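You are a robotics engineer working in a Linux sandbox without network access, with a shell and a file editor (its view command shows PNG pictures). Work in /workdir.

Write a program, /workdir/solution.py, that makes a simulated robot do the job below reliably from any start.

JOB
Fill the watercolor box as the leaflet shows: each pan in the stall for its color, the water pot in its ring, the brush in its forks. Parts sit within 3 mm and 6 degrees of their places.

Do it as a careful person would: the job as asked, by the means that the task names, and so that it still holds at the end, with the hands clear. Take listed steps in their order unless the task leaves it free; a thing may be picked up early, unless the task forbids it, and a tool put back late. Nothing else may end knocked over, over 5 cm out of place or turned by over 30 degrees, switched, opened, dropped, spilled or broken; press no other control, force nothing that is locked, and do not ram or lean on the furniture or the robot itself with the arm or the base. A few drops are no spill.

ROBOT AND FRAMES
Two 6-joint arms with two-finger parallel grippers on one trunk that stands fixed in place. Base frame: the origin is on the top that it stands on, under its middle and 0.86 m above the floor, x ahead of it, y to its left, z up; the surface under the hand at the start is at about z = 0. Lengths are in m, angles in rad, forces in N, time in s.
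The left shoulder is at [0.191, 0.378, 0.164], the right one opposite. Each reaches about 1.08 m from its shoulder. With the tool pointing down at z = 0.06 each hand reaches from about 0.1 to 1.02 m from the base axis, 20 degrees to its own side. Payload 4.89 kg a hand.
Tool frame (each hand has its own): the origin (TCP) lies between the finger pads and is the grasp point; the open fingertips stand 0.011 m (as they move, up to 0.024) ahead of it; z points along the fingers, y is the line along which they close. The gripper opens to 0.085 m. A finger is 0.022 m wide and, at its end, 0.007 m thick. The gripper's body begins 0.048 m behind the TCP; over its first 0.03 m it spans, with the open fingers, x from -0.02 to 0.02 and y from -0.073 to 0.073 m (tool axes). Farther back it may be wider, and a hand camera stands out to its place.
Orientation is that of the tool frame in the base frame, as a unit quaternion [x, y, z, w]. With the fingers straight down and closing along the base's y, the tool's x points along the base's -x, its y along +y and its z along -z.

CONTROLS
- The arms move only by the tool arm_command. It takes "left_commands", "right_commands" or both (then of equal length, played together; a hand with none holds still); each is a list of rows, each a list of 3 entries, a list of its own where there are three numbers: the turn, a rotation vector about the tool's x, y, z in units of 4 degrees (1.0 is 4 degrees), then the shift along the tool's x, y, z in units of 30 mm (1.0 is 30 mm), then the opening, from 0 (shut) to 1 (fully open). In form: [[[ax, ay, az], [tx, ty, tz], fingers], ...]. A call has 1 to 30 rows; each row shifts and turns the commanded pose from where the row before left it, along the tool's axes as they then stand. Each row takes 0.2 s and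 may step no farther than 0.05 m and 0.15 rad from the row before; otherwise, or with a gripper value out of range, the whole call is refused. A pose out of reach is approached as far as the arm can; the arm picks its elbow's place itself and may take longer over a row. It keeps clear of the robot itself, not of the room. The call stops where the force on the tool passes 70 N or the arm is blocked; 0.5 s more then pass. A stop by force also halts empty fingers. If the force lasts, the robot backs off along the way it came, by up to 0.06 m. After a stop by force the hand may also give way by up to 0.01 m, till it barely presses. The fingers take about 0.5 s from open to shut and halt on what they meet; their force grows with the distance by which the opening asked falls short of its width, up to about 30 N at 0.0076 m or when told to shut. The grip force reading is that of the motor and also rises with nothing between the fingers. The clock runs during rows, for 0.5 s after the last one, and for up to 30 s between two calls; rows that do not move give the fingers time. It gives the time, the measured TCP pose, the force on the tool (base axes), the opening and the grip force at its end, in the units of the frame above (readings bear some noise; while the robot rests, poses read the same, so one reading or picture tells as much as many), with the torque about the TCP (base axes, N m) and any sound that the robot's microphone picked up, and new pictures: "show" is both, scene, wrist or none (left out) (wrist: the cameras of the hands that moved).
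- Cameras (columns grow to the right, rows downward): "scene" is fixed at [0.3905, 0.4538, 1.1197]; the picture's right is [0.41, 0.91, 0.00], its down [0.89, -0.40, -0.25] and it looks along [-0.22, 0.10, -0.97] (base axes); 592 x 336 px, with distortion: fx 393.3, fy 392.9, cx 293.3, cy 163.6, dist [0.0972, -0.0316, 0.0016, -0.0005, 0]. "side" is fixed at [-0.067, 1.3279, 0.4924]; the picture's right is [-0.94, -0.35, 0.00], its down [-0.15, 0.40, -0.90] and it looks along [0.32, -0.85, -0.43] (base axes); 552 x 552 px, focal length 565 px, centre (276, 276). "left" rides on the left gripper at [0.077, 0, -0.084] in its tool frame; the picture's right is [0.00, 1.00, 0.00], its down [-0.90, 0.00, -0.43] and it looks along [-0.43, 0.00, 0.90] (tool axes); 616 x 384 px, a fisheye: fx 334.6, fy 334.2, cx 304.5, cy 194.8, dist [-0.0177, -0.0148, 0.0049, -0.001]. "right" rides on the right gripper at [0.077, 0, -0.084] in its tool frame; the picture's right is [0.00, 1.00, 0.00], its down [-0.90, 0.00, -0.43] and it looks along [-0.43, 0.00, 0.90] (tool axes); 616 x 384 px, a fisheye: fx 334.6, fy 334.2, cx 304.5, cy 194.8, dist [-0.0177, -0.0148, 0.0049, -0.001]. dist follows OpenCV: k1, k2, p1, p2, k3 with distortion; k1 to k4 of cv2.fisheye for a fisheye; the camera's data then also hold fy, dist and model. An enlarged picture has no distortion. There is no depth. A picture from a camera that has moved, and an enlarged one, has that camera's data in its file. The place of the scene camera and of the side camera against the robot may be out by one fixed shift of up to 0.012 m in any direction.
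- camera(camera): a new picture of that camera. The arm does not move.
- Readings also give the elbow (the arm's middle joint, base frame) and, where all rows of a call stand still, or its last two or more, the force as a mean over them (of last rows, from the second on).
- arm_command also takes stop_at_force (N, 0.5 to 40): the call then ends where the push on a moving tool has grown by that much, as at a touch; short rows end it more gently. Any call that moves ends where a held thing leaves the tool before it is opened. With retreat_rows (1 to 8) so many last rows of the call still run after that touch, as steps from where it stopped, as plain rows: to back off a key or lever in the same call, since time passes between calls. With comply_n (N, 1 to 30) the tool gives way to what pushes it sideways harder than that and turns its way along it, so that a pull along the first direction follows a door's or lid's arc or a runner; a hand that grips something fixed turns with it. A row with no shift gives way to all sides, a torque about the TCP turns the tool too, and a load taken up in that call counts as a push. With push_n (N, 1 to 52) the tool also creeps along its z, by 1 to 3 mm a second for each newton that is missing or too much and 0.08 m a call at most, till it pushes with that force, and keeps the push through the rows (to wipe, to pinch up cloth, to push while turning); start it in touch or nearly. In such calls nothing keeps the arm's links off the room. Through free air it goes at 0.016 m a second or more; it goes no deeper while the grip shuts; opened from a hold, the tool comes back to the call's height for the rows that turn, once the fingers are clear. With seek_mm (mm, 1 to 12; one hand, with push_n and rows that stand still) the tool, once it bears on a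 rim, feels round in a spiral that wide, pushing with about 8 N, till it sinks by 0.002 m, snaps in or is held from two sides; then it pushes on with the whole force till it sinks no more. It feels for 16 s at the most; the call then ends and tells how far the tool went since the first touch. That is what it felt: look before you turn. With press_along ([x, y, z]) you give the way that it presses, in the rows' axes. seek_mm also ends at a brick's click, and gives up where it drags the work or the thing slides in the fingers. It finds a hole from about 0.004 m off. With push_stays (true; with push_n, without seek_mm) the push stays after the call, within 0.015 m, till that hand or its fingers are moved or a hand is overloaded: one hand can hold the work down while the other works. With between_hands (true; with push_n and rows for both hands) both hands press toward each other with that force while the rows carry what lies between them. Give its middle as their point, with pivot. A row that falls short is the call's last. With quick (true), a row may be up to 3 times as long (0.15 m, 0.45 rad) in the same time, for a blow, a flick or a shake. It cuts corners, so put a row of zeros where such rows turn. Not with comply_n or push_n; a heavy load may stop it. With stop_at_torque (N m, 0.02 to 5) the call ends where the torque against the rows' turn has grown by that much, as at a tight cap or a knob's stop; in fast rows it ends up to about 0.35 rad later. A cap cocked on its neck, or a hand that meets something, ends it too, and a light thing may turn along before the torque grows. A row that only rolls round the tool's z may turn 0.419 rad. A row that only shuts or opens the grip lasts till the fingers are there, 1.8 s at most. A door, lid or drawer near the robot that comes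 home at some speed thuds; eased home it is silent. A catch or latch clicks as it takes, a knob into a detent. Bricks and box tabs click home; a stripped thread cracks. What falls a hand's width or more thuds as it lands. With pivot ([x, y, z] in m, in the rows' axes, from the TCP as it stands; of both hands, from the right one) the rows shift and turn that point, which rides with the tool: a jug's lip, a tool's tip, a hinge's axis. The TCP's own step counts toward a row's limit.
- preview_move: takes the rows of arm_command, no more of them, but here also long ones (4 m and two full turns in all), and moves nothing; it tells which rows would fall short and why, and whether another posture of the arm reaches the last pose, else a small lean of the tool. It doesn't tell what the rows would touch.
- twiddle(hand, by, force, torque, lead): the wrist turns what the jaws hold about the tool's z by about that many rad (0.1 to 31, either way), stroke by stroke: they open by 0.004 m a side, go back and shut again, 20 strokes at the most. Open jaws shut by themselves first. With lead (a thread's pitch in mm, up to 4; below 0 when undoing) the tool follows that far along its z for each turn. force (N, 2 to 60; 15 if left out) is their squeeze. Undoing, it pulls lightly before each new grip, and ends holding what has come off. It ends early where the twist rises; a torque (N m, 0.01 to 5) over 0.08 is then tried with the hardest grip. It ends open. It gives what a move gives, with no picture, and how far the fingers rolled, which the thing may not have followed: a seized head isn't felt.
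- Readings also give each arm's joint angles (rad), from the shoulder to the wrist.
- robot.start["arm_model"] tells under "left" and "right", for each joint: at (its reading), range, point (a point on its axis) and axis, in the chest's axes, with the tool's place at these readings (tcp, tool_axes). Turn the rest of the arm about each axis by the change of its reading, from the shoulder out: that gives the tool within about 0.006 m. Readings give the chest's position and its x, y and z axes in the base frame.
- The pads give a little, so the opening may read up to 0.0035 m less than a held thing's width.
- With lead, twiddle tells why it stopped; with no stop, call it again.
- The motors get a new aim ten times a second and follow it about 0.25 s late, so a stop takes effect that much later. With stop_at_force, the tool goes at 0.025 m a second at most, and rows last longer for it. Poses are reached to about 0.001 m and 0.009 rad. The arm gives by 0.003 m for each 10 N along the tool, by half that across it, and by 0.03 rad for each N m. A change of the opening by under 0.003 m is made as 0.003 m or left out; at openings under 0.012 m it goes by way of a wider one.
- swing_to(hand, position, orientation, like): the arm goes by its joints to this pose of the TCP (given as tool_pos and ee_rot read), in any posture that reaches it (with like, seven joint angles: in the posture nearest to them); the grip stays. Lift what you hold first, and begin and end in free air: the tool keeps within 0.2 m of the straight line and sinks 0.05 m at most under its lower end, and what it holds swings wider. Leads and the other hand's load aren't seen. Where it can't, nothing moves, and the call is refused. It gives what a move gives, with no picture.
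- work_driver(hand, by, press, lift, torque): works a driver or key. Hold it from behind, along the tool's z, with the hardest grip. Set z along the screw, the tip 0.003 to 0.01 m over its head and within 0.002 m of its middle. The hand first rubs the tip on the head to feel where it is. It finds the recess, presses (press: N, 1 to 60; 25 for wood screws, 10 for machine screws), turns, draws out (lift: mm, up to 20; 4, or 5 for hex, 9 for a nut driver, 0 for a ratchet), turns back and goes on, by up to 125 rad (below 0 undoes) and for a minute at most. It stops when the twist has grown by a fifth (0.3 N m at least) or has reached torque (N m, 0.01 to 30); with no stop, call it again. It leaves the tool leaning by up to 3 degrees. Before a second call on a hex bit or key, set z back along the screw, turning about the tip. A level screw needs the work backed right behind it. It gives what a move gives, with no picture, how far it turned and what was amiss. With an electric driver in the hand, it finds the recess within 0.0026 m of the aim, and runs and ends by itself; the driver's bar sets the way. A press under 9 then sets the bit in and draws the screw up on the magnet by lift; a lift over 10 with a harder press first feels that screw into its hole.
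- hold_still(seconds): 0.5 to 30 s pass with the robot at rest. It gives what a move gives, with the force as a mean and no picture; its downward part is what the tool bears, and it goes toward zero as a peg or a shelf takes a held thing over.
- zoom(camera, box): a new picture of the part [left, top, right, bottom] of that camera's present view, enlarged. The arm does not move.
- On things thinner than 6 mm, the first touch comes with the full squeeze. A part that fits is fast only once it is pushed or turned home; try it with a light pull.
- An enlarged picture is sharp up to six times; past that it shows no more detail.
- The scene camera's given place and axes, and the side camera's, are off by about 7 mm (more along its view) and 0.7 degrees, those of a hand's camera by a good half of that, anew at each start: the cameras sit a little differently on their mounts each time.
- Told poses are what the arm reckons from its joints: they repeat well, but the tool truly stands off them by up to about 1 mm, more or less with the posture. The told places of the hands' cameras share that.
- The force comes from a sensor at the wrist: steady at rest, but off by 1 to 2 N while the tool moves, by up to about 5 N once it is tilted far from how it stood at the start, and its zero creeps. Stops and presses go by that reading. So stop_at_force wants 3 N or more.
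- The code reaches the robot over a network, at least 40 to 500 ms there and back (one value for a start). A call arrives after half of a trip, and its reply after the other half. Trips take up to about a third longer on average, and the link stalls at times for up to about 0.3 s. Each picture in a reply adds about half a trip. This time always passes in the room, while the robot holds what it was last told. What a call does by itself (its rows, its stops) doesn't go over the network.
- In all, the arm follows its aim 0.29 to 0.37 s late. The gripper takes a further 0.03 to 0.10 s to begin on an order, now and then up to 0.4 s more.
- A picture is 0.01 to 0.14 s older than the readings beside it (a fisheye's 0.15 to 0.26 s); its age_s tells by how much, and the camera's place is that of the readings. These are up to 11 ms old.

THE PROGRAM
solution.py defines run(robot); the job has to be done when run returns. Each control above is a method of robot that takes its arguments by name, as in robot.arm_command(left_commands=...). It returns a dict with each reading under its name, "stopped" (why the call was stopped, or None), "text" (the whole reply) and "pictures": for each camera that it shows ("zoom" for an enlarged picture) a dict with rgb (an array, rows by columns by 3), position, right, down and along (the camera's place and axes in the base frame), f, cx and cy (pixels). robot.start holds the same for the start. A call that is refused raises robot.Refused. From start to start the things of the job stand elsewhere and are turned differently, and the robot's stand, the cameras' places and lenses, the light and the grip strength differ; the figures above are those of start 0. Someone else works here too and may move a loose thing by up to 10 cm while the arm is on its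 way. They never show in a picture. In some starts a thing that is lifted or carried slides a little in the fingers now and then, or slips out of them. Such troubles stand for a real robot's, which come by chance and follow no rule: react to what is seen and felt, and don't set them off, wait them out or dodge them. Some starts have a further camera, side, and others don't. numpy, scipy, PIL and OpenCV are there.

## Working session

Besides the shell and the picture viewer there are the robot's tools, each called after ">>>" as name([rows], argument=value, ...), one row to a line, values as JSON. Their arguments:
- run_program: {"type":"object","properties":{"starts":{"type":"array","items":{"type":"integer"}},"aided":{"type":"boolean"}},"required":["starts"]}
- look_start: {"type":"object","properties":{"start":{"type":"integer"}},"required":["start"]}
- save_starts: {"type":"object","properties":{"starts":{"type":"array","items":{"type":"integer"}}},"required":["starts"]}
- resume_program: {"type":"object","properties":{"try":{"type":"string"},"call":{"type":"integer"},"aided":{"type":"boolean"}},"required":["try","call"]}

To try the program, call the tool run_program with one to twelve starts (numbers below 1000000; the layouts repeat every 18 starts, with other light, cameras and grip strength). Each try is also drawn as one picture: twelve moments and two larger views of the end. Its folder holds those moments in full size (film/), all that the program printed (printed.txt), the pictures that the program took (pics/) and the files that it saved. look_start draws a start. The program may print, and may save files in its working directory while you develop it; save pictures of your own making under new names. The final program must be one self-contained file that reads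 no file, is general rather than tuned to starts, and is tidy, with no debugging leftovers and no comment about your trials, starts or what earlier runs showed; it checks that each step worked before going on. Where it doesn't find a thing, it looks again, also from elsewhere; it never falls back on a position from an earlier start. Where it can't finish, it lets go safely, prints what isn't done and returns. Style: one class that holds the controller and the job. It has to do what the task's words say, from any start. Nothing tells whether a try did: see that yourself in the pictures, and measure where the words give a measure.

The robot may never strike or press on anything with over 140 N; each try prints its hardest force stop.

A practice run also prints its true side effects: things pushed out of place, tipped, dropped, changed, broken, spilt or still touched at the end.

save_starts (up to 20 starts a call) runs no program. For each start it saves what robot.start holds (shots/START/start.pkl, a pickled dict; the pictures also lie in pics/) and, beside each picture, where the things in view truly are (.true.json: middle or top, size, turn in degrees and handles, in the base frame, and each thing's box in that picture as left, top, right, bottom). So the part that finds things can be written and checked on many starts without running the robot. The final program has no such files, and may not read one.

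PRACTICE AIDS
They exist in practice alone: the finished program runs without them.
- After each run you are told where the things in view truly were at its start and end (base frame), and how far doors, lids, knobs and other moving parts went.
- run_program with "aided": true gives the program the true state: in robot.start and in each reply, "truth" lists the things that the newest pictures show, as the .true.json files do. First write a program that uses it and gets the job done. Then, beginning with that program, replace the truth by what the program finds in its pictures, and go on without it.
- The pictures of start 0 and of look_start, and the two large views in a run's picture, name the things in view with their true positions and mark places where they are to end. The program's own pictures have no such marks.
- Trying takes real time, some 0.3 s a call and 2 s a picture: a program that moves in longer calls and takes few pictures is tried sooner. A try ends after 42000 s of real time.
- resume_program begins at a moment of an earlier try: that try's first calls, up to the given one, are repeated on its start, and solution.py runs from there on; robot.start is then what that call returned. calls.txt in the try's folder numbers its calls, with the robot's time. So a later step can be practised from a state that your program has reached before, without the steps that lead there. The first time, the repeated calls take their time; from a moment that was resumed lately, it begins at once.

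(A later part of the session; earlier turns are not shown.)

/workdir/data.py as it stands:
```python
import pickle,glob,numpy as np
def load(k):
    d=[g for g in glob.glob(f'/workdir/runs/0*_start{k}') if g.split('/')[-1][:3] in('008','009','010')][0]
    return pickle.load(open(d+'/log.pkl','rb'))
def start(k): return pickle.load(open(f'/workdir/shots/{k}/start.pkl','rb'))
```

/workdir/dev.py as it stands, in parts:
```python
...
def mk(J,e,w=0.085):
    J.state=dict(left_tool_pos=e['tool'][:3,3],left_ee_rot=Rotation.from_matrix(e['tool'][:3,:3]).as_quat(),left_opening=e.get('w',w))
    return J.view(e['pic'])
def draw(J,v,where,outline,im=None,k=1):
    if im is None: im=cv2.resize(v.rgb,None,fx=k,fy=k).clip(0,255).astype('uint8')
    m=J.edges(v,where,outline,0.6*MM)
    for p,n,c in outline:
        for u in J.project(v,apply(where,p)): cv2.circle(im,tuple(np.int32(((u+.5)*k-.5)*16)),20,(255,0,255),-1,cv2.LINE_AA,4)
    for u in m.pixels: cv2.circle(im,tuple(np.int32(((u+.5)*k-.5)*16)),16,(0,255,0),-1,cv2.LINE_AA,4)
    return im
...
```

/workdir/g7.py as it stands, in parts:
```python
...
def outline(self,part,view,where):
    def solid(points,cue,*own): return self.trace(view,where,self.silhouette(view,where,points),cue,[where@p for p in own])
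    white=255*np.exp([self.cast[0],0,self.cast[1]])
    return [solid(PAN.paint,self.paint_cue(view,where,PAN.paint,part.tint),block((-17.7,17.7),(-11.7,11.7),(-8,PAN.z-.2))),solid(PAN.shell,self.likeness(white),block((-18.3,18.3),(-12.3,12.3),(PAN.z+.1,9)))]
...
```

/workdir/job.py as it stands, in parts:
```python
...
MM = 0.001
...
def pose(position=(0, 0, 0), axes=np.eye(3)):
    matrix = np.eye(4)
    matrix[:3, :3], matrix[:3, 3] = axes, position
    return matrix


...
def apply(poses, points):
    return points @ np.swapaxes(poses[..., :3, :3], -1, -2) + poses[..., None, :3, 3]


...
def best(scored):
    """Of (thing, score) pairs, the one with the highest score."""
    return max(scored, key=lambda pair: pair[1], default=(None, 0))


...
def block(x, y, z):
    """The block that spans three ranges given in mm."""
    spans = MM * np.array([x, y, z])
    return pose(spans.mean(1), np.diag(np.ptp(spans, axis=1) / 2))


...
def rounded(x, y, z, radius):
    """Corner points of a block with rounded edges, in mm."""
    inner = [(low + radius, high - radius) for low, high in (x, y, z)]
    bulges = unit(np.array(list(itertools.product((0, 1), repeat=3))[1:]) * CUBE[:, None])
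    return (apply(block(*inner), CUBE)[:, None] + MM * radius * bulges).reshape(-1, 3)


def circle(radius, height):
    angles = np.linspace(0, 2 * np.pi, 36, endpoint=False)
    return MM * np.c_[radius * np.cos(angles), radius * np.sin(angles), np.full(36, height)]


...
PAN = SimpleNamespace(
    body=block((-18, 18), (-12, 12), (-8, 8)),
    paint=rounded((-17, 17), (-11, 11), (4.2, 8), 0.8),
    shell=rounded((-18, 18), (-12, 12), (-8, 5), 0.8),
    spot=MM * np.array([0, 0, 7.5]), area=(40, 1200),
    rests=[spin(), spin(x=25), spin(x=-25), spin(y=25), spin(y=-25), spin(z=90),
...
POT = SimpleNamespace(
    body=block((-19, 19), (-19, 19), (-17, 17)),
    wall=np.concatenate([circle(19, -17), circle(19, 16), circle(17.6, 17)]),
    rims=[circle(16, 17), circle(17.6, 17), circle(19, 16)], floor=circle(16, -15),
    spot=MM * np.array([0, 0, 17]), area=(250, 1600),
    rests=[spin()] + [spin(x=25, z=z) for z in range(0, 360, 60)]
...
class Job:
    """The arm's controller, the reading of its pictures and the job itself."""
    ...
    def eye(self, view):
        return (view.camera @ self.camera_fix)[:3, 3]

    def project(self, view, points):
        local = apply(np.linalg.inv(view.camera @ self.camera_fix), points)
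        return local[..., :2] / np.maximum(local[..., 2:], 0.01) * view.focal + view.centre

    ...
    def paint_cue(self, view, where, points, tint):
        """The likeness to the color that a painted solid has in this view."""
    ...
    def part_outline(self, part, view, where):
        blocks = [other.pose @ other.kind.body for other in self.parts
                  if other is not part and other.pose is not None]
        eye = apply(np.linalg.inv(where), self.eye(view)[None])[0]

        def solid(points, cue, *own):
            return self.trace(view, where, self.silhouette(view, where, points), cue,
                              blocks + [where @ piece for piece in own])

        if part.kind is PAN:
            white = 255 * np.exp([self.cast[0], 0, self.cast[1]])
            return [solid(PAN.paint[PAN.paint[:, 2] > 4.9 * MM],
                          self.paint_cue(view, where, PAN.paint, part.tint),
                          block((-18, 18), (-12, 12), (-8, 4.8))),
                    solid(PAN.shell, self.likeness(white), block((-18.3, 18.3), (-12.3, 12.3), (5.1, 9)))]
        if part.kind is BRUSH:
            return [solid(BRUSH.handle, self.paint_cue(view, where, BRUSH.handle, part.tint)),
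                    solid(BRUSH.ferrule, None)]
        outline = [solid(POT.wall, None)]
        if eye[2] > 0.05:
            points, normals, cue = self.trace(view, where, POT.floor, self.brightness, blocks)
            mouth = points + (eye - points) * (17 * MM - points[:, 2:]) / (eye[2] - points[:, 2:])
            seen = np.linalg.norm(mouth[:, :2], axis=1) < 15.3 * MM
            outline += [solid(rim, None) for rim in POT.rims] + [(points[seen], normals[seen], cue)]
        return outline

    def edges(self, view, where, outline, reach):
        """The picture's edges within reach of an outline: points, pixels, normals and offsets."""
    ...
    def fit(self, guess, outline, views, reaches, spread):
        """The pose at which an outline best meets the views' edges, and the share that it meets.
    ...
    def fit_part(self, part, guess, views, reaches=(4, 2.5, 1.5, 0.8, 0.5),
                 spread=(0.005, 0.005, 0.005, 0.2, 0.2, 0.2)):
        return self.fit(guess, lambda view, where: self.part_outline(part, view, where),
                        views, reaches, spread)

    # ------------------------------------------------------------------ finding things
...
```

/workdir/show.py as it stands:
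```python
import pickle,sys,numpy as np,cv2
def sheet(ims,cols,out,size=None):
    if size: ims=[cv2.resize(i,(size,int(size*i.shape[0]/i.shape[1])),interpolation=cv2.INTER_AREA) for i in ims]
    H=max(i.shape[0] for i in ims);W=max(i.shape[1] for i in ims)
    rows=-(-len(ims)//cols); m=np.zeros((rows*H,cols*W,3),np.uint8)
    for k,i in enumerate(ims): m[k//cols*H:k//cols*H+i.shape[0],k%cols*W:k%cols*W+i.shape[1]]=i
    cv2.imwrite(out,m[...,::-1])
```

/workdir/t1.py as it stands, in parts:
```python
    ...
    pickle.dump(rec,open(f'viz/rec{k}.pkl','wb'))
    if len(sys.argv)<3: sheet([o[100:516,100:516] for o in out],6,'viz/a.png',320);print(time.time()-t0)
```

```bash
cd /workdir && python - <<'E'
s=open('job.py').read()
s=s.replace("""    paint=rounded((-17, 17), (-11, 11), (4.2, 8), 0.8),
    shell=rounded((-18, 18), (-12, 12), (-8, 5), 0.8),""","""    paint=np.maximum(rounded((-17.3, 17.3), (-11.3, 11.3), (2.9, 8), 1.4), (-1, -1, 4.3 * MM)),
    shell=rounded((-18, 18), (-12, 12), (-8, 4.3), 0.9),""")
s=s.replace("""solid(PAN.paint[PAN.paint[:, 2] > 4.9 * MM],
                          self.paint_cue(view, where, PAN.paint, part.tint),
                          block((-18, 18), (-12, 12), (-8, 4.8))),""","""solid(PAN.paint, self.paint_cue(view, where, PAN.paint, part.tint),
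                          block((-17.7, 17.7), (-11.7, 11.7), (-8, 4.1))),""").replace("(5.1, 9)","(4.4, 9)")
open('job.py','w').write(s)
E
cat > g8.py <<'E'
from dev import *
cal=pickle.load(open('cal.pkl','rb'));D=[]
def geom(g):
    POT.rims=[circle(g[0],17),circle(g[1],17),circle(g[5],g[2])];POT.floor=circle(g[3],g[4]);POT.wall=np.concatenate([circle(g[5],-17),circle(g[5],g[2]),circle(g[1],17)])
g=np.array([16,17.6,16,16,-15,19.]);geom(g);rng=np.random.default_rng(0)
for k in range(18):
    log,tr=load(k);J=Job(SimpleNamespace(start=start(k)));J.box,J.camera_fix,J.cast=cal[k];p=J.parts[10]
    for e in log:
        if e['tag']=='part' and 'pot' in e['thing']['name'] and e['thing']['tilt']==0:
            v=mk(J,e);T=pose(np.add(e['thing']['centre'],J.box[:3,3]-[.23065,.52,.012]))
            T1,s=best(J.fit_part(p,T@pose(rng.normal(0,.001,3)),[v],(1.5,1,.7,.5)) for i in range(5));D.append([J,p,v,T1,T]);print('%.2f'%s,end=' ')
def cost(g,pr=False):
    geom(g);c=[];dd=[];S=[]
    for d in D:
        J,p,v,T1,T=d
        T1,s=J.fit_part(p,T1,[v],(.6,));m=J.edges(v,T1,J.part_outline(p,v,T1),.6*MM);S.append(s)
        r=((J.project(v,apply(T1,m.points))-m.pixels)*m.normals).sum(1)/m.scale*1000
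        c.append((np.log1p((r/.05)**2).sum()+4*(m.tried-len(r)))/m.tried);dd.append(np.r_[(T1[:3,3]-T[:3,3])*1000,T1[:2,2]*57.3])
        if pr:d[3]=T1
    if pr: print(np.array(g),np.mean(c),np.median(dd,0),np.std(dd,0),np.mean(S),np.min(S))
    return np.mean(c)
for it in range(4):
    cost(g,1)
    for i in range(5):
        h=[.1,.1,.25,.15,.4][i]/(1+it*.3);e=np.eye(6)[i]*h;a,b,c=cost(g-e),cost(g),cost(g+e)
        g=g+e*np.clip((a-c)/max(2*(a+c-2*b),1e-6),-2,2)
cost(g,1)
sheet([draw(J,v,T,J.part_outline(p,v,T))[100:516,100:516] for J,p,v,T,_ in D[:8]],4,'viz/a.png')
E
time python g8.py
```

```text
0.91 0.86 0.91 0.57 0.91 0.94 0.93 0.79 0.91 0.73 0.92 0.92 0.92 0.74 0.99 0.75 0.91 0.91 0.99 0.83 0.85 0.95 0.92 0.73 0.91 0.89 0.94 0.76 0.95 0.74 [ 16.   17.6  16.   16.  -15.   19. ] 1.7022609825200516 [-0.14  0.11 -0.87 -0.    0.09] [0.48 0.56 0.4  0.52 0.23] 0.865596548052574 0.5522388059701493
[ 15.8   17.4   15.88  16.   -14.9   19.  ] 1.3173167957994456 [-0.17  0.15 -0.04 -0.03  0.02] [0.42 0.41 0.42 0.55 0.24] 0.8784559084949989 0.5559701492537313
[ 15.8   17.46  15.93  16.   -14.75  19.  ] 1.2553284355743444 [-0.17  0.14 -0.22 -0.02 -0.02] [0.4  0.42 0.36 0.57 0.24] 0.8801260923941011 0.5730337078651685
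[ 15.82  17.45  15.94  15.98 -14.6   19.  ] 1.2403810088566984 [-0.17  0.13 -0.24 -0.01 -0.01] [0.39 0.41 0.34 0.56 0.24] 0.8831629746705993 0.5880149812734082
[ 15.82  17.46  15.95  15.96 -14.48  19.  ] 1.2327870173693058 [-0.17  0.12 -0.25 -0.01  0.  ] [0.39 0.4  0.33 0.56 0.25] 0.8828852597210154 0.5880149812734082
real	0m37.920s
user	0m36.482s
sys	0m1.038s
```

View /workdir/viz/a.png

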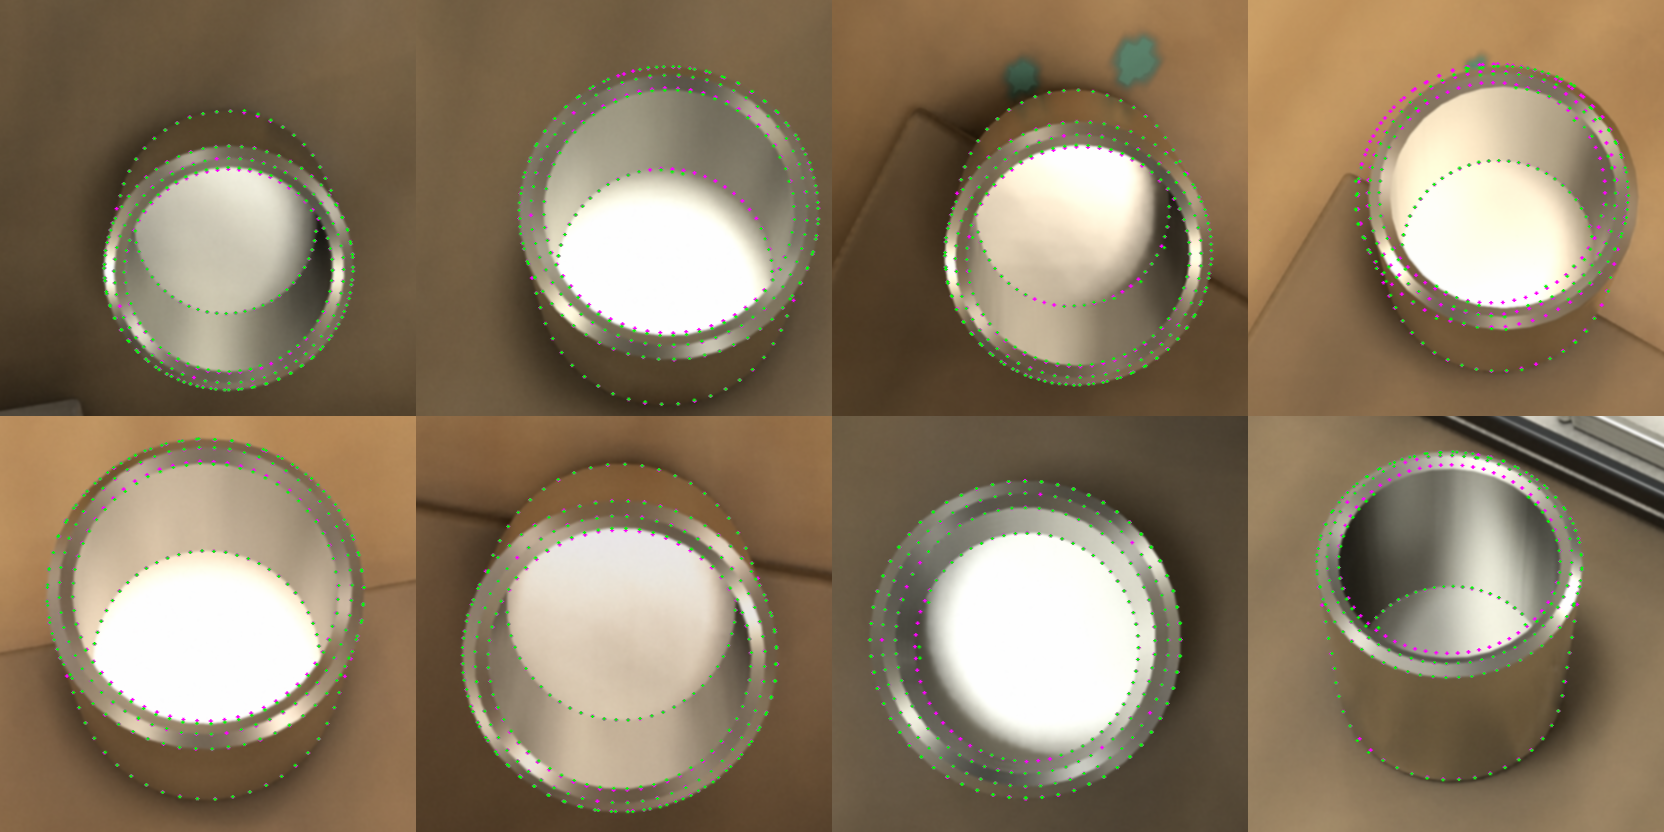

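```bash
cd /workdir && python - <<'E'
s=open('job.py').read()
s=s.replace("""circle(19, -17), circle(19, 16), circle(17.6, 17)]),
    rims=[circle(16, 17), circle(17.6, 17), circle(19, 16)], floor=circle(16, -15),""","""circle(19, -17), circle(19, 16), circle(17.5, 17)]),
    rims=[circle(16, 16), circle(17.5, 17), circle(19, 16)], floor=circle(16, -14.5),""")
s=s.replace("""        return self.fit(guess, lambda view, where: self.part_outline(part, view, where),
                        views, reaches, spread)
""","""        def outline(view, where):
            return self.part_outline(part, view, where)

        found = self.fit(guess, outline, views, reaches, spread)
        # The pot's three rim circles are easily taken for one another.
        for shift in circle(1.5, 0)[::6].tolist() * 2 * (part.kind is POT):
            if 0.3 < found[1] < 0.88:
                found = best([found, self.fit(found[0] @ pose(shift), outline, views, reaches[-2:], spread)])
        return found
""")
open('job.py','w').write(s)
s=open('g8.py').read()
s=s.replace("circle(g[0],17)","circle(g[0],g[6])").replace("g=np.array([16,17.6,16,16,-15,19.])","g=np.array([16,17.5,16,16,-14.5,19.,16])").replace("for i in range(5):\n        h=[.1,.1,.25,.15,.4][i]/(1+it*.3);e=np.eye(6)","for i in (0,1,2,3,4,6):\n        h=[.1,.1,.25,.15,.4,0,.25][i]/(1+it*.3);e=np.eye(7)").replace("J.fit_part(p,T1,[v],(.6,))","J.fit(T1,lambda v,w:J.part_outline(p,v,w),[v],(.6,),(.005,.005,.005,.2,.2,.2))").replace("(1.5,1,.7,.5)) for i in range(5)","(1.5,1,.7,.5)) for i in range(1)")
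open('g8.py','w').write(s)
E
python g8.py; (python t1.py 0 1 2 3 4 5 6 7 8 > viz/o1.txt 2>&1 & python t1.py 9 10 11 12 13 14 15 16 17 > viz/o2.txt 2>&1; wait); cat viz/o1.txt viz/o2.txt
```

```text
0.98 0.94 0.84 0.75 1.00 0.98 0.92 0.96 0.92 0.92 0.88 0.98 0.91 0.71 0.86 0.94 0.63 0.96 0.99 0.99 0.94 0.99 0.28 0.41 0.86 0.87 0.90 0.71 0.95 0.82 [ 16.   17.5  16.   16.  -14.5  19.   16. ] 1.1354226226454383 [-0.14  0.16 -0.49  0.01  0.01] [0.61 0.55 0.97 0.63 0.48] 0.8918689708076452 0.26
[ 15.92  17.46  15.99  15.98 -14.49  19.    15.94] 0.8654811180617371 [-0.16  0.16 -0.22  0.01  0.02] [0.6  0.51 1.09 0.52 0.39] 0.9036265768169616 0.2633333333333333
[ 15.93  17.46  15.95  15.97 -14.44  19.    15.92] 0.8432615125262182 [-0.16  0.16 -0.22  0.02  0.02] [0.61 0.5  1.15 0.53 0.35] 0.9038504384324917 0.29333333333333333
[ 15.93  17.46  15.94  15.96 -14.37  19.    15.91] 0.8214859952973411 [-0.16  0.12 -0.2   0.02  0.02] [0.6  0.49 1.13 0.51 0.27] 0.9075123462474532 0.31
[ 15.93  17.46  15.93  15.94 -14.33  19.    15.91] 0.79347566549641 [-0.15  0.12 -0.2   0.02  0.03] [0.62 0.5  1.16 0.49 0.24] 0.9097036609974407 0.3
0 purple pan  0.99 [ 0.5 -0.  -6.1] 5 | 0.79 [-0.5 -0.1 -0.2] 1 | [ 0.1 -0.2 -0.4] 1.6 0.80 [-0.   0.1 -0.3] 1.0 0.78
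0 orange pan  0.69 [0.8 0.5 0.6] 9 | 0.87 [-0.5  0.1  0. ] 1 | [ 0.2 -0.  -0.1] 0.9 0.97 [-0.   0.1 -0.1] 1.4 0.77
0 red pan     0.79 [-0.2  0.8 -5.5] 14 | 0.93 [-0.5  0.2 -0.1] 1 | [ 0. -0.  0.] 0.7 1.00 [ 0.2 -0.  -0.3] 0.2 0.87
0 yellow pan  0.69 [ 0.5 -0.7 -1.7] 14 | 0.97 [-0.6  0.4  0.3] 1 | [ 0.3 -0.5 -0.6] 7.3 0.78 [ 0.5 -0.6 -1.1] 0.9 1.00
0 teal pan    0.98 [-2.   1.2 -5.1] 16 | 0.77 [-0.4 -0.  -0.9] 1 | [0.  0.2 0.3] 0.5 0.80 [-0.1  0.2 -0.5] 2.3 0.83
0 brown pan   0.91 [-0.6  0.5 -0.4] 0 | 0.66 [-0.4 -0.2 -0.8] 2 | [0.1 0.9 0.4] 9.4 0.76 [-0.2 -0.   1. ] 7.4 0.85
0 green pan   0.94 [-1.5  0.1 -2.8] 4 | 0.65 [-0.7 -0.1 -0.5] 2 | [0.1 0.3 0.1] 3.0 0.81 [ 0.6 -0.1 -0.5] 2.4 0.66
0 blue pan    0.82 [-0.8 -0.3  1. ] 6 | 0.91 [-0.7  0.3 -0.4] 2 | [ 0.3 -0.2 -0.5] 3.3 0.71 [-0.1 -0.1  0.4] 1.6 0.88
0 water pot   0.79 [-1.5 -2.6 -0.3] 10 | 0.57 [-1.2 -2.1 -1.3] 8 | [ 1.4 -0.2 -1.2] 3.1 0.72 [-0.1  1.   0.1] 0.5 0.75
0 brush       0.67 [-0.3  1.2 -0.7] -3 | 0.80 [-0.7  0.8 -0.3] -8 | [ 0.  -0.2 -1.6] 0.9 0.82 [ 0.5 -0.8 -1.3] 0.5 0.79
1 purple pan  0.93 [ 0.  -0.2  0.3] 3 | 0.99 [ 0.1  0.5 -0.2] 1 | [-0.2 -0.4  0.3] 3.1 1.00 [-0.2  0.3  0.7] 1.1 1.00
1 orange pan  0.69 [-1.6 -0.   0.6] 14 | 0.80 [-0.4  0.3  0. ] 2 | [-0.1  0.1  0.3] 0.5 0.76 [ 0.1 -0.1  0.1] 0.6 0.85
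1 yellow pan  0.70 [-1.8  0.2 -7.7] 6 | 0.95 [-1.1  0.7 -0.4] 1 | [-0.   0.1  1.2] 0.4 1.00 [-3.9  1.9 -2.4] 11.1 0.40
1 water pot   0.80 [-1.   0.4 -3.3] 0 | 0.90 [0.1 0.4 0.5] 0 | [ 1.8 -1.8 -7.5] 1.1 0.54 [-0.2  0.5 -1.2] 0.1 0.98
1 brush       0.76 [-1.3  1.2  0.9] -7 | 0.89 [-1.1  1.5 -0.5] -9 | [ 0.3 -0.5 -1.4] 0.4 0.89 [-0.9 -0.7  1.8] 1.7 0.89
2 pink pan    1.00 [-0.7  0.7  0.1] 2 | 0.75 [-0.8  0.5 -0.2] 4 | [ 0.3 -0.3 -0.4] 4.5 0.75 [ 0.7 -0.2  1.4] 4.4 0.99
2 yellow pan  0.61 [ 1.2 -0.4 -0.4] 16 | 0.91 [0.2 0.2 0.5] 0 | [ 0.7 -0.2 -0.4] 9.3 0.78 [ 1.   0.3 -1.4] 3.9 0.70
2 black pan   0.96 [0.4 0.1 0.9] 1 | 0.54 [ 0.5 -0.3  0.3] 0 | [-0.   0.   0.1] 0.4 1.00 [-0.   2.5  2.2] 4.9 0.17
2 teal pan    0.99 [ 1.8 -0.1 -5.8] 6 | 0.95 [-0.2  0.2 -0.4] 1 | [ 0.4 -0.  -0.5] 3.3 1.00 [-0.1 -0.1 -0. ] 0.5 0.91
2 blue pan    0.95 [ 0.  -0.   0.9] 3 | 0.72 [0.1 0.1 0.7] 0 | [ 0.1  0.1 -0.2] 1.0 0.95 [ 0.1 -0.9 -1.8] 1.1 0.86
2 water pot   0.77 [-1.4 -2.4 -0.5] 5 | 0.80 [-0.1 -0.2 -2.1] 1 | [-0.1  1.8 -4.8] 3.1 0.85 [-0.   0.2  0.8] 0.9 0.98
3 pink pan    0.68 [-0.8  1.4  0.9] 10 | 0.83 [-0.2  0.2  0.2] 1 | [-0.2  0.   0.4] 2.7 1.00 [-0.3  0.1  0.5] 0.5 0.72
3 red pan     0.68 [-0.1  0.7  3.2] 5 | 0.88 [-0.2  0.4  0.1] 1 | [0.  0.2 0.1] 0.5 0.89 [-0.1 -0.1  0.1] 0.0 0.87
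3 yellow pan  0.86 [-2.6  0.1  9.4] 4 | 0.94 [0.2 0.1 0.1] 1 | [-0.3 -0.2  1. ] 0.4 0.96 [ 0.2 -0.  -0.1] 0.1 0.94
3 teal pan    0.91 [ 1.6  1.6 -1.7] 10 | 0.72 [-0.3  0.6 -0.2] 1 | [ 0.7 -0.6 -1.3] 0.7 0.71 [-1.7 -0.6  2.4] 1.9 0.90
3 water pot   0.53 [  3.9 -15.   15. ] 68 | 0.16 [  3.3 -15.   17.2] 59 | [-0.6  0.2  0. ] 2.6 0.28 [ 1.6 -0.5 -1.8] 11.4 0.06
3 brush       0.68 [-0.6  1.3  0.6] -8 | 0.91 [-0.2  0.8 -0.6] -11 | [ 0.1  0.1 -0.5] 1.1 0.98 [-0.1 -0.   0.7] 1.4 0.90
4 pink pan    0.66 [-1.8 -0.5  1. ] 13 | 0.76 [-0.7 -0.2  0.2] 2 | [0.2 0.1 0.2] 0.9 0.89 [-0.1  0.3 -0.8] 1.4 0.67
4 red pan     1.00 [-1.1 -0.  -4.8] 4 | 0.83 [-0.8  0.5 -0.2] 0 | [0.1 0.1 0.1] 1.1 0.99 [ 0.4  0.9 -1. ] 0.7 0.87
4 yellow pan  0.66 [-0.  -0.9  1.2] 12 | 0.94 [-1.3  0.5 -0. ] 1 | [ 0.6 -0.3  1.7] 4.8 0.90 [-0.1  0.1  0.1] 0.7 0.99
4 black pan   0.77 [-0.5  0.7  2.9] 2 | 0.55 [-0.6  0.3  0.6] 0 | [0.2 0.5 2.3] 2.0 0.00 [0. 0. 0.] 0.0 0.91
4 teal pan    1.00 [-0.5 -0.1 -3.1] 4 | 0.81 [-0.6 -0.1  0.3] 0 | [ 0.3 -0.3 -1.2] 1.1 0.83 [-0.1  0.3 -0.8] 0.2 0.79
4 brown pan   0.99 [ 0.2 -0.2 -3.1] 2 | 0.88 [-0.9 -0.2 -0.3] 1 | [ 0.2 -0.   0.5] 0.8 1.00 [-0.1 -0.  -0. ] 0.5 0.80
4 green pan   0.87 [-1.   0.4  0.2] 2 | 0.70 [-0.9  0.9  0.9] 1 | [ 0.2 -0.3 -0.8] 0.7 0.84 [ 0.5  0.2 -0.9] 0.6 0.80
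4 blue pan    0.98 [-0.9  0.9  1.1] 1 | 0.84 [-1.5  1.   0.3] 0 | [ 0.  -0.  -0.5] 0.4 1.00 [ 1.   0.4 -1.5] 0.4 0.69
4 water pot   0.63 [0.1 0.3 1.4] 2 | 0.68 [-0.4 -0.3  1. ] 2 | [-0.6 -0.5 -1.5] 2.8 0.94 [ 3.4 -1.2 -4.5] 1.9 0.65
4 brush       0.84 [-1.2  1.3  1.3] -6 | 0.86 [-1.2  1.3 -0.4] 6 | [ 0.  -0.3 -1.7] 0.1 0.91 [-0.5 -1.  -1.1] 0.7 0.82
5 orange pan  0.86 [-1.2 -0.1 -5.6] 4 | 0.90 [ 0.   0.3 -0. ] 0 | [ 0.  -0.   0.1] 0.4 1.00 [-0.1  0.2  0.3] 0.2 0.83
5 yellow pan  0.68 [ 1.9  1.2 -1.9] 26 | 0.90 [-0.3  0.5 -0.6] 1 | [0.9 0.2 0.6] 9.7 0.77 [ 0.1  0.2 -0.3] 0.9 0.81
5 black pan   0.53 [ 0.6 -4.2 -2.9] 5 | 0.74 [-0.1  0.4 -2.6] 2 | [-0.1  0.1 -0.5] 0.4 1.00 [0.8 0.8 1.9] 7.8 0.81
5 brown pan   0.87 [-0.8 -1.2  1.5] 15 | 0.87 [-0.1  0.1 -0.5] 0 | [-0.4 -0.5  0.9] 6.4 1.00 [-0.1 -0.5  0.7] 0.4 0.80
5 water pot   0.78 [-2.9 -1.7 -5.1] 3 | 0.67 [-0.2  0.9 -3.7] 1 | [ 0.1  1.6 -3.1] 0.9 0.67 [-0.3 -2.  -3.1] 2.4 0.73
5 brush       0.66 [-0.4  1.2 -0.2] -10 | 0.87 [-0.5  1.1 -1. ] -9 | [-0.  -0.2 -1.9] 0.4 0.89 [ 0.2 -0.1 -0.4] 1.1 0.89
6 orange pan  0.58 [-0.3  0.2 -0.7] 1 | 0.48 [-0.9  0.8  2.9] 4 | [ 0.8 -1.  -3.4] 6.2 0.82 [ 0.7  1.3 -1.9] 1.0 0.63
6 pink pan    0.91 [-0.1  0.1  1.1] 1 | 0.91 [-0.4  0.2 -0. ] 0 | [ 0.2 -0.2  1.9] 1.1 1.00 [-0.1  0.6  0.8] 0.6 0.86
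6 red pan     0.91 [-1.   0.4 -1.1] 0 | 0.93 [-1.1  0.5  0.6] 0 | [ 0.2 -0.3 -1.5] 3.3 0.80 [ 0.3 -0.4 -0.6] 0.2 0.88
6 yellow pan  0.69 [0.2 1.9 1.9] 18 | 0.88 [-0.4  0.1 -0.1] 1 | [0.3 0.6 0.6] 7.9 0.77 [-0.3  0.  -0.2] 1.3 0.84
6 teal pan    0.89 [-0.4 -0.4  1.2] 7 | 0.99 [-0.4  0.1  0.2] 1 | [-0.1 -0.4 -0.4] 3.6 1.00 [-0.1  0.1  0.2] 0.1 0.98
6 water pot   0.77 [ 0.3  0.9 -2.2] 1 | 0.92 [0.  0.5 0.6] 1 | [ 0.  -0.3 -1.2] 0.2 0.97 [ 0.1  1.1 -7.4] 2.4 0.64
6 brush       0.74 [-0.4  1.1  0.5] -8 | 0.85 [-0.6  0.6 -0.2] -8 | [-0.  -0.1 -0.4] 2.3 0.94 [ 0.5 -0.6 -1.3] 0.5 0.85
7 purple pan  0.99 [-0.6  0.7 -4.7] 3 | 0.89 [-0.5  0.4 -0.9] 2 | [0.3 0.  1. ] 2.1 1.00 [-0.4  0.6  1.1] 1.4 0.99
7 red pan     0.98 [-0.6  0.3  3.2] 2 | 0.93 [-0.8  0.5  0.4] 1 | [0.1 0.1 0.3] 0.3 0.99 [-0.2 -0.2  0.1] 0.5 0.89
7 yellow pan  0.75 [-0.2  0.4 -2.5] 3 | 0.87 [-0.9  0.2 -0.6] 2 | [ 0.3 -0.1  0.3] 3.1 1.00 [-1.1 -0.6 -1.4] 7.6 0.62
7 brown pan   0.99 [-0.2  0.1 -7.3] 6 | 0.90 [-0.3 -0.1  0.1] 0 | [0.1 0.1 0.2] 0.4 0.90 [-0.  0.  0.] 0.6 0.89
7 water pot   0.60 [-0.   0.2  1.1] 1 | 0.78 [-0.5  0.   0.8] 0 | [-0.1  0.1 -1.3] 0.4 0.92 [ 3.6  0.8 -7.6] 2.4 0.59
7 brush       0.73 [-0.1  0.9 -0.4] -7 | 0.87 [-0.4  0.6 -1.1] -8 | [-0.   0.1 -0.7] 1.7 0.94 [-0.5  0.1  0.8] 3.1 0.91
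8 purple pan  0.89 [-1.9  1.   3. ] 2 | 0.91 [-0.8  0.9 -0.2] 0 | [-0.1  0.1  0.2] 0.2 0.90 [-0.1 -0.   0.4] 0.2 0.91
8 pink pan    0.78 [-0.4  0.7  1.5] 3 | 0.78 [-0.4  0.4  0.8] 1 | [ 0.5  0.2 -1.5] 3.2 0.69 [-0.1 -0.2 -0.4] 0.5 0.85
8 yellow pan  0.74 [ 0.2  0.4 -3.3] 3 | 0.97 [ 0.2 -0.1 -0.1] 1 | [ 0.1 -0.1 -0.2] 0.6 1.00 [-1.  -0.1  1.8] 0.5 0.96
8 brown pan   0.93 [-0.1  0.3 -1.2] 1 | 0.91 [ 0.1  0.1 -0.4] 1 | [-0.1 -0.   0.8] 0.4 1.00 [ 0.6 -0.8  1.4] 0.7 0.86
8 water pot   0.69 [-0.6  0.4  1.4] 0 | 0.89 [-0.3  0.4  0.9] 0 | [-0.1 -0.  -1.5] 0.4 0.98 [ 0.2  0.1 -1. ] 1.1 0.85
8 brush       0.84 [0.4 1.2 0.1] -4 | 0.77 [-0.2  0.7  0.2] -6 | [ 0.5 -0.2 -1.5] 1.8 0.98 [-0.1 -0.1 -1. ] 0.5 0.91
9 orange pan  0.92 [-0.6  1.1 -5. ] 13 | 1.00 [-0.3  0.1  0.2] 1 | [0.1 0.3 0.1] 2.9 1.00 [-0.2  0.2  0.3] 0.1 1.00
9 red pan     0.79 [ 0.4 -0.6  1.7] 7 | 0.71 [-0.3 -0.7 -0.6] 5 | [0.5 0.4 0.6] 6.0 0.96 [0.3 0.4 0.2] 5.0 0.71
9 yellow pan  0.71 [-0.7 -0.2  2.2] 2 | 0.88 [-0.3 -0.2 -1.1] 1 | [0.3 0.2 2.2] 2.4 0.99 [-0.1 -0.1  0.3] 0.4 0.91
9 teal pan    0.44 [ -5.  137.1   0.6] 84 | 0.00 [ -5.  137.1   0.6] 84 | [0. 0. 0.] 0.0 0.00 [0. 0. 0.] 0.0 0.00
9 water pot   0.68 [-1.9  0.7  2.5] 4 | 0.91 [-0.2  0.1  1. ] 0 | [-0.  -0.4 -1.4] 0.1 0.97 [ 0.2  0.5 -1.5] 0.2 0.97
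9 brush       0.75 [-0.6  1.2  0.8] -9 | 0.89 [-0.4  0.8 -0.4] -6 | [ 0.2 -0.2 -1.3] 1.1 0.90 [-0.8 -1.   1.7] 2.2 0.89
10 purple pan  0.81 [-2.4  1.2  3.3] 16 | 0.78 [-0.1  0.2  0.1] 0 | [0.  0.3 0.8] 0.8 0.82 [-0.1  0.   0. ] 0.5 0.75
10 orange pan  0.60 [-2.   0.1  2.7] 9 | 0.86 [-0.2 -0.3 -0.6] 1 | [-0.1  0.3  1.1] 1.2 0.84 [-0.1 -0.2  0.8] 0.3 0.88
10 pink pan    0.64 [-1.7  0.1  2.1] 5 | 0.77 [-0.3 -0.1 -0.4] 1 | [-0.1 -0.   0.1] 1.6 0.70 [-0.1 -0.1  0.7] 0.9 0.86
10 yellow pan  0.80 [-1.  -0.2  2. ] 3 | 0.87 [-0.6  0.  -0.9] 0 | [-0.2  0.2  1.8] 0.7 0.99 [-1.1 -0.7  1.7] 1.9 0.82
10 teal pan    0.79 [-1.1  1.4 -3.2] 1 | 0.89 [-0.   0.2 -0.2] 0 | [ 0.1 -0.  -0.1] 0.9 1.00 [-0.1  0.1  0.2] 0.1 0.81
10 brown pan   0.94 [-1.2 -1.1 -5.1] 9 | 0.81 [-0.3 -0.2 -0.1] 1 | [0.  0.1 0.7] 1.5 0.77 [-0.1 -0.1  0.6] 1.3 0.86
10 green pan   0.97 [-1.7  0.9 -1.8] 6 | 0.95 [-1.1  0.8 -0.4] 1 | [-0.3  0.3  0.9] 4.0 1.00 [0.7 0.2 1.1] 0.6 0.91
10 water pot   0.66 [-2.6 -0.6 -0.6] 5 | 0.97 [-0.3 -0.1  0.4] 0 | [  0.8   0.2 -11.4] 0.8 0.58 [ 0.3  1.3 -1.8] 0.1 0.99
10 brush       0.75 [-0.9  1.3  1.5] -7 | 0.81 [-0.9  1.4  1. ] -2 | [-0.1 -0.8 -2.3] 2.5 0.88 [ 0.3 -0.5 -1.2] 0.5 0.88
11 purple pan  0.98 [-3.1 -0.1 -6.6] 7 | 0.97 [-0.7  0.1  0.3] 1 | [ 0.1  0.  -0.5] 0.6 1.00 [-0.1  0.   0.1] 0.6 0.97
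11 pink pan    0.79 [0.3 1.6 2.6] 18 | 0.67 [-0.4  0.1  0.3] 2 | [-0.1  0.1 -0.2] 1.8 0.67 [-0.  -0.1  0.2] 2.2 0.71
11 red pan     0.97 [ 0.  -0.2 -7.2] 5 | 0.99 [ 0.1  0.4 -0.1] 1 | [-0.   0.1 -0.3] 0.0 1.00 [-0.  -0.1 -0.1] 0.6 0.97
11 black pan   0.81 [-0.1 -0.3  0.4] 4 | 0.82 [-0.2  0.5 -0.6] 2 | [0.2 0.  0.9] 2.4 0.99 [ 0.  -0.7  1.5] 3.5 0.81
11 teal pan    0.98 [ 0.1 -0.7 -6. ] 6 | 0.97 [-0.6  0.5  0.2] 1 | [-0.1 -0.  -0.7] 1.3 1.00 [ 0.  -0.1 -0.1] 0.2 0.96
11 green pan   0.93 [0.5 0.9 0.3] 1 | 0.89 [0.4 0.8 0.2] -0 | [0.  0.1 0.3] 0.2 1.00 [ 1.   0.1 -0.5] 6.4 1.00
11 water pot   0.59 [-0.2 -0.1  1.1] 1 | 0.91 [-0.6  0.3  0.4] 0 | [ 0.2  0.6 -1.6] 0.3 0.93 [-0.  -0.3 -1.1] 0.1 0.96
12 red pan     0.74 [-1.2  0.8  3.5] 12 | 0.88 [-0.5  0.5  0.1] 0 | [-0.   0.1 -0.1] 0.7 0.84 [ 0.  -0.  -0.1] 0.4 0.93
12 yellow pan  0.54 [-2.2  0.5  0.1] 19 | 0.99 [-0.4  0.3 -0.3] 1 | [-0.6  0.2  0.7] 7.5 0.77 [-1.   0.7  2.1] 0.3 0.98
12 brown pan   1.00 [-0.9  0.1 -4.7] 2 | 0.92 [-0.3 -0.2  0.4] 0 | [ 0.1  0.2 -0.2] 1.1 1.00 [-0.2  0.1  0.3] 0.3 0.85
12 water pot   0.62 [-0.2 -0.1  1.9] 1 | 0.76 [-0.5 -0.2  1. ] 1 | [-0.8 -1.  -1.2] 4.9 0.91 [ 1.  -0.3 -1.2] 0.4 0.93
12 brush       0.68 [-0.5  1.5  0.4] -11 | 0.73 [-0.3  1.4 -1. ] -9 | [ 0.2 -0.1 -0.1] 4.6 0.62 [ 0.1 -0.1 -0.5] 2.5 0.97
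13 orange pan  0.74 [-0.3  1.9  1.4] 16 | 1.00 [-0.2  0.1 -0.3] 1 | [-0.3  0.4  0.3] 5.4 1.00 [ 0.1  0.  -0. ] 0.4 1.00
13 pink pan    0.88 [ 0.9  0.2 -4.1] 2 | 0.88 [-0.3 -0.  -0.5] 0 | [-0.2 -0.2  0.4] 2.1 1.00 [-0.1 -0.6 -0.9] 4.9 0.59
13 red pan     0.86 [-0.5  1.3 -5.3] 16 | 0.88 [-0.6  0.2  0. ] 1 | [-0.3  0.  -0.8] 2.8 1.00 [-0.3  0.1  0.5] 0.4 0.85
13 black pan   0.93 [-0.1  0.2  0.2] 3 | 0.41 [0.6 0.7 3.1] 5 | [ 0.4  0.6 -2.5] 2.0 0.54 [-1.  -0.7 -2.9] 3.6 1.00
13 teal pan    0.76 [ 1.5  0.3 -0.1] 14 | 0.84 [-0.2  0.2 -0.6] 2 | [ 0.1 -0.2 -0.6] 0.8 0.86 [ 0.3  0.3 -0.9] 4.4 0.71
13 blue pan    0.80 [0.2 0.3 1. ] 5 | 0.89 [-0.1  0.2 -0.2] 1 | [ 0.2  0.3 -0.7] 3.0 1.00 [ 0.2  0.1 -0.3] 0.2 0.82
13 water pot   0.85 [-0.7 -0.1 -3.5] 1 | 0.81 [ 0.  -0.3 -1.6] 1 | [ 0.4 -0.4 -0. ] 2.7 0.78 [-0.4  0.4 -3.9] 4.4 0.63
13 brush       0.72 [-0.4  1.5  0.9] -4 | 0.85 [-0.1  0.8 -2.1] 2 | [-0.4  0.1  1.2] 0.2 0.97 [-0.  -0.3  1.3] 2.2 0.89
14 orange pan  0.75 [-0.  -1.1  0.7] 11 | 0.94 [-0.3  0.3  0.7] 0 | [ 0.  -0.4  0.1] 4.3 0.78 [ 0.  -0.  -0.1] 0.0 0.90
14 yellow pan  0.64 [-0.8 -0.2  2.3] 3 | 0.77 [-0.1 -0.2  0.6] 1 | [-0.4 -0.1 -0.8] 3.5 0.79 [ 0.1 -0.1 -0.1] 0.8 0.85
14 teal pan    0.99 [ 2.   0.5 -5.6] 7 | 0.72 [-0.2  0.3 -0.2] 1 | [-0.1 -0.1 -0. ] 1.0 0.76 [-0.  -0.   0.1] 0.4 0.69
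14 blue pan    0.99 [ 0.8 -0.1 -3.8] 6 | 0.87 [-0.  -0.4 -0.1] 0 | [-0.1 -0.1 -0.1] 0.3 0.71 [ 0.1  0.  -0. ] 0.1 0.96
14 water pot   0.73 [-0.8 -0.5  1.3] 3 | 0.89 [-0.5  0.2  0.8] 0 | [ 0.2 -0.5 -2.4] 0.6 0.71 [-0.1  0.3 -0.7] 0.0 0.94
15 pink pan    0.97 [-0.4 -0.1  4.6] -1 | 0.98 [-0.2  0.9  0.1] -0 | [-0.   0.1  0.2] 0.2 1.00 [-0.  -0.1 -0. ] 0.8 0.98
15 red pan     0.94 [-0.9  0.4 -6. ] 9 | 0.89 [-0.2  0.2 -0.1] 1 | [ 0.2  0.2 -0.6] 1.3 0.76 [-0.1 -0.  -0.1] 0.6 1.00
15 yellow pan  0.84 [-0.3 -0.3 -7.7] 8 | 0.96 [-0.3  0.2  0.3] 1 | [-0.2  0.4 -0.7] 3.9 1.00 [ 0.8 -0.  -1.2] 0.8 0.94
15 teal pan    1.00 [-0.9  0.2 -5.4] 1 | 0.77 [-0.3  0.5  0.4] 1 | [ 0.3 -0.2 -1.2] 2.9 0.67 [ 0.   0.3 -1. ] 0.3 0.86
15 brown pan   0.99 [ 1.5 -0.2 -7.1] 1 | 0.80 [-0.3  0.  -0. ] 2 | [0.2 0.3 0.4] 3.6 1.00 [-0.  -1.3  2. ] 0.8 0.86
15 water pot   0.57 [ 0.1 -0.1  1.1] 1 | 0.79 [-0.3  0.1  1. ] 1 | [ 0.4 -0.  -1.7] 0.6 0.99 [ 1.2  2.3 -3.9] 1.7 0.59
15 brush       0.75 [-0.5  0.9  1.2] -8 | 0.88 [-0.3  1.  -0.7] -10 | [ 0.  -0.3 -1.2] 0.1 0.91 [-0.8 -1.5  2.5] 1.8 0.89
16 purple pan  0.95 [-0.2  0.2  0.9] 2 | 0.68 [-0.2  0.1 -0.2] 0 | [-0.2 -0.1 -0.1] 1.6 0.67 [ 0.1  0.1 -0.1] 0.6 0.69
16 orange pan  0.95 [ 0.6  0.4 -5.3] 5 | 0.78 [-0.1  0.1 -0.1] 1 | [-0.2 -0.   0.1] 1.5 0.67 [-0.  -0.   0.3] 1.5 0.78
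16 yellow pan  0.83 [-0.2  0.1 -8.7] 5 | 0.93 [-0.2  0.4 -0.2] 1 | [-0.  -0.  -0.2] 1.2 1.00 [ 1.1  4.2 -2.4] 11.0 0.33
16 brown pan   1.00 [-0.5  0.8 -5.2] 6 | 0.92 [-0.1 -0.1 -0.3] 0 | [-0.1  0.4  1. ] 4.8 1.00 [-0.2  0.6  0.9] 0.3 0.88
16 green pan   0.96 [-0.2  0.1  0.8] 1 | 0.79 [-0.2  0.4 -1.1] 2 | [0.2 0.1 1.4] 2.6 0.97 [-0.2 -0.6  1.8] 2.4 0.82
16 water pot   0.63 [-0.2  0.   1.3] 0 | 0.94 [-0.2  0.2  0.6] 0 | [-0.   0.  -1.3] 0.4 0.96 [ 0.1 -0.5 -0.6] 0.1 0.93
16 brush       0.66 [-0.4  1.2  0.4] -11 | 0.88 [-0.6  1.1 -0.3] -5 | [ 0.3 -0.2 -1.6] 1.3 0.89 [-0.7 -1.1  1.8] 2.3 0.86
17 purple pan  0.90 [-1.5  2.5 -5.9] -10 | 1.00 [-0.9  0.1  0.9] 0 | [-0.1 -0.   0.2] 0.5 1.00 [-0.   0.6 -0.9] 0.3 1.00
17 yellow pan  0.96 [ 2.1 -0.1  8.7] 0 | 0.97 [-0.6 -0.5  0.5] 1 | [-0.1  0.2 -0.1] 0.5 1.00 [ 0.3 -0.1  0.6] 0.4 1.00
17 black pan   0.92 [-0.5  0.1  1.5] 2 | 0.61 [ 0.   0.1 -0.5] 1 | [0.  0.  0.5] 0.1 1.00 [-0.8 -0.2  0.6] 0.3 0.94
17 teal pan    0.99 [-1.1  0.5 -6.2] 5 | 0.78 [-0.8 -0.2  0.7] 1 | [ 0.2 -0.2 -0.8] 1.6 0.73 [-0.   0.7 -1.6] 2.8 0.74
17 green pan   0.67 [-0.1 -0.4 -0.6] 2 | 1.00 [-1.  -0.5 -0.1] 1 | [ 0.2 -0.  -0.1] 1.9 1.00 [-0.  0.  0.] 0.3 1.00
17 blue pan    0.78 [-0.3 -0.2  1. ] 3 | 0.76 [-1.2 -0.8  0.2] 3 | [ 0.5 -0.4 -0.3] 5.1 1.00 [-0.3  0.1  0.3] 3.9 1.00
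17 water pot   0.67 [1.8 7.8 2. ] -6 | 0.39 [0.4 6.3 1.2] -9 | [ 3.   1.1 -2.6] 10.0 0.28 [1.  1.5 0.6] 4.7 0.20
17 brush       0.72 [-0.4  1.  -0.4] -7 | 0.60 [-1.  -0.1  1.2] -1 | [-0.   0.1 -2.3] 3.4 0.95 [ 1.2 -0.9 -2.6] 2.4 0.79
```

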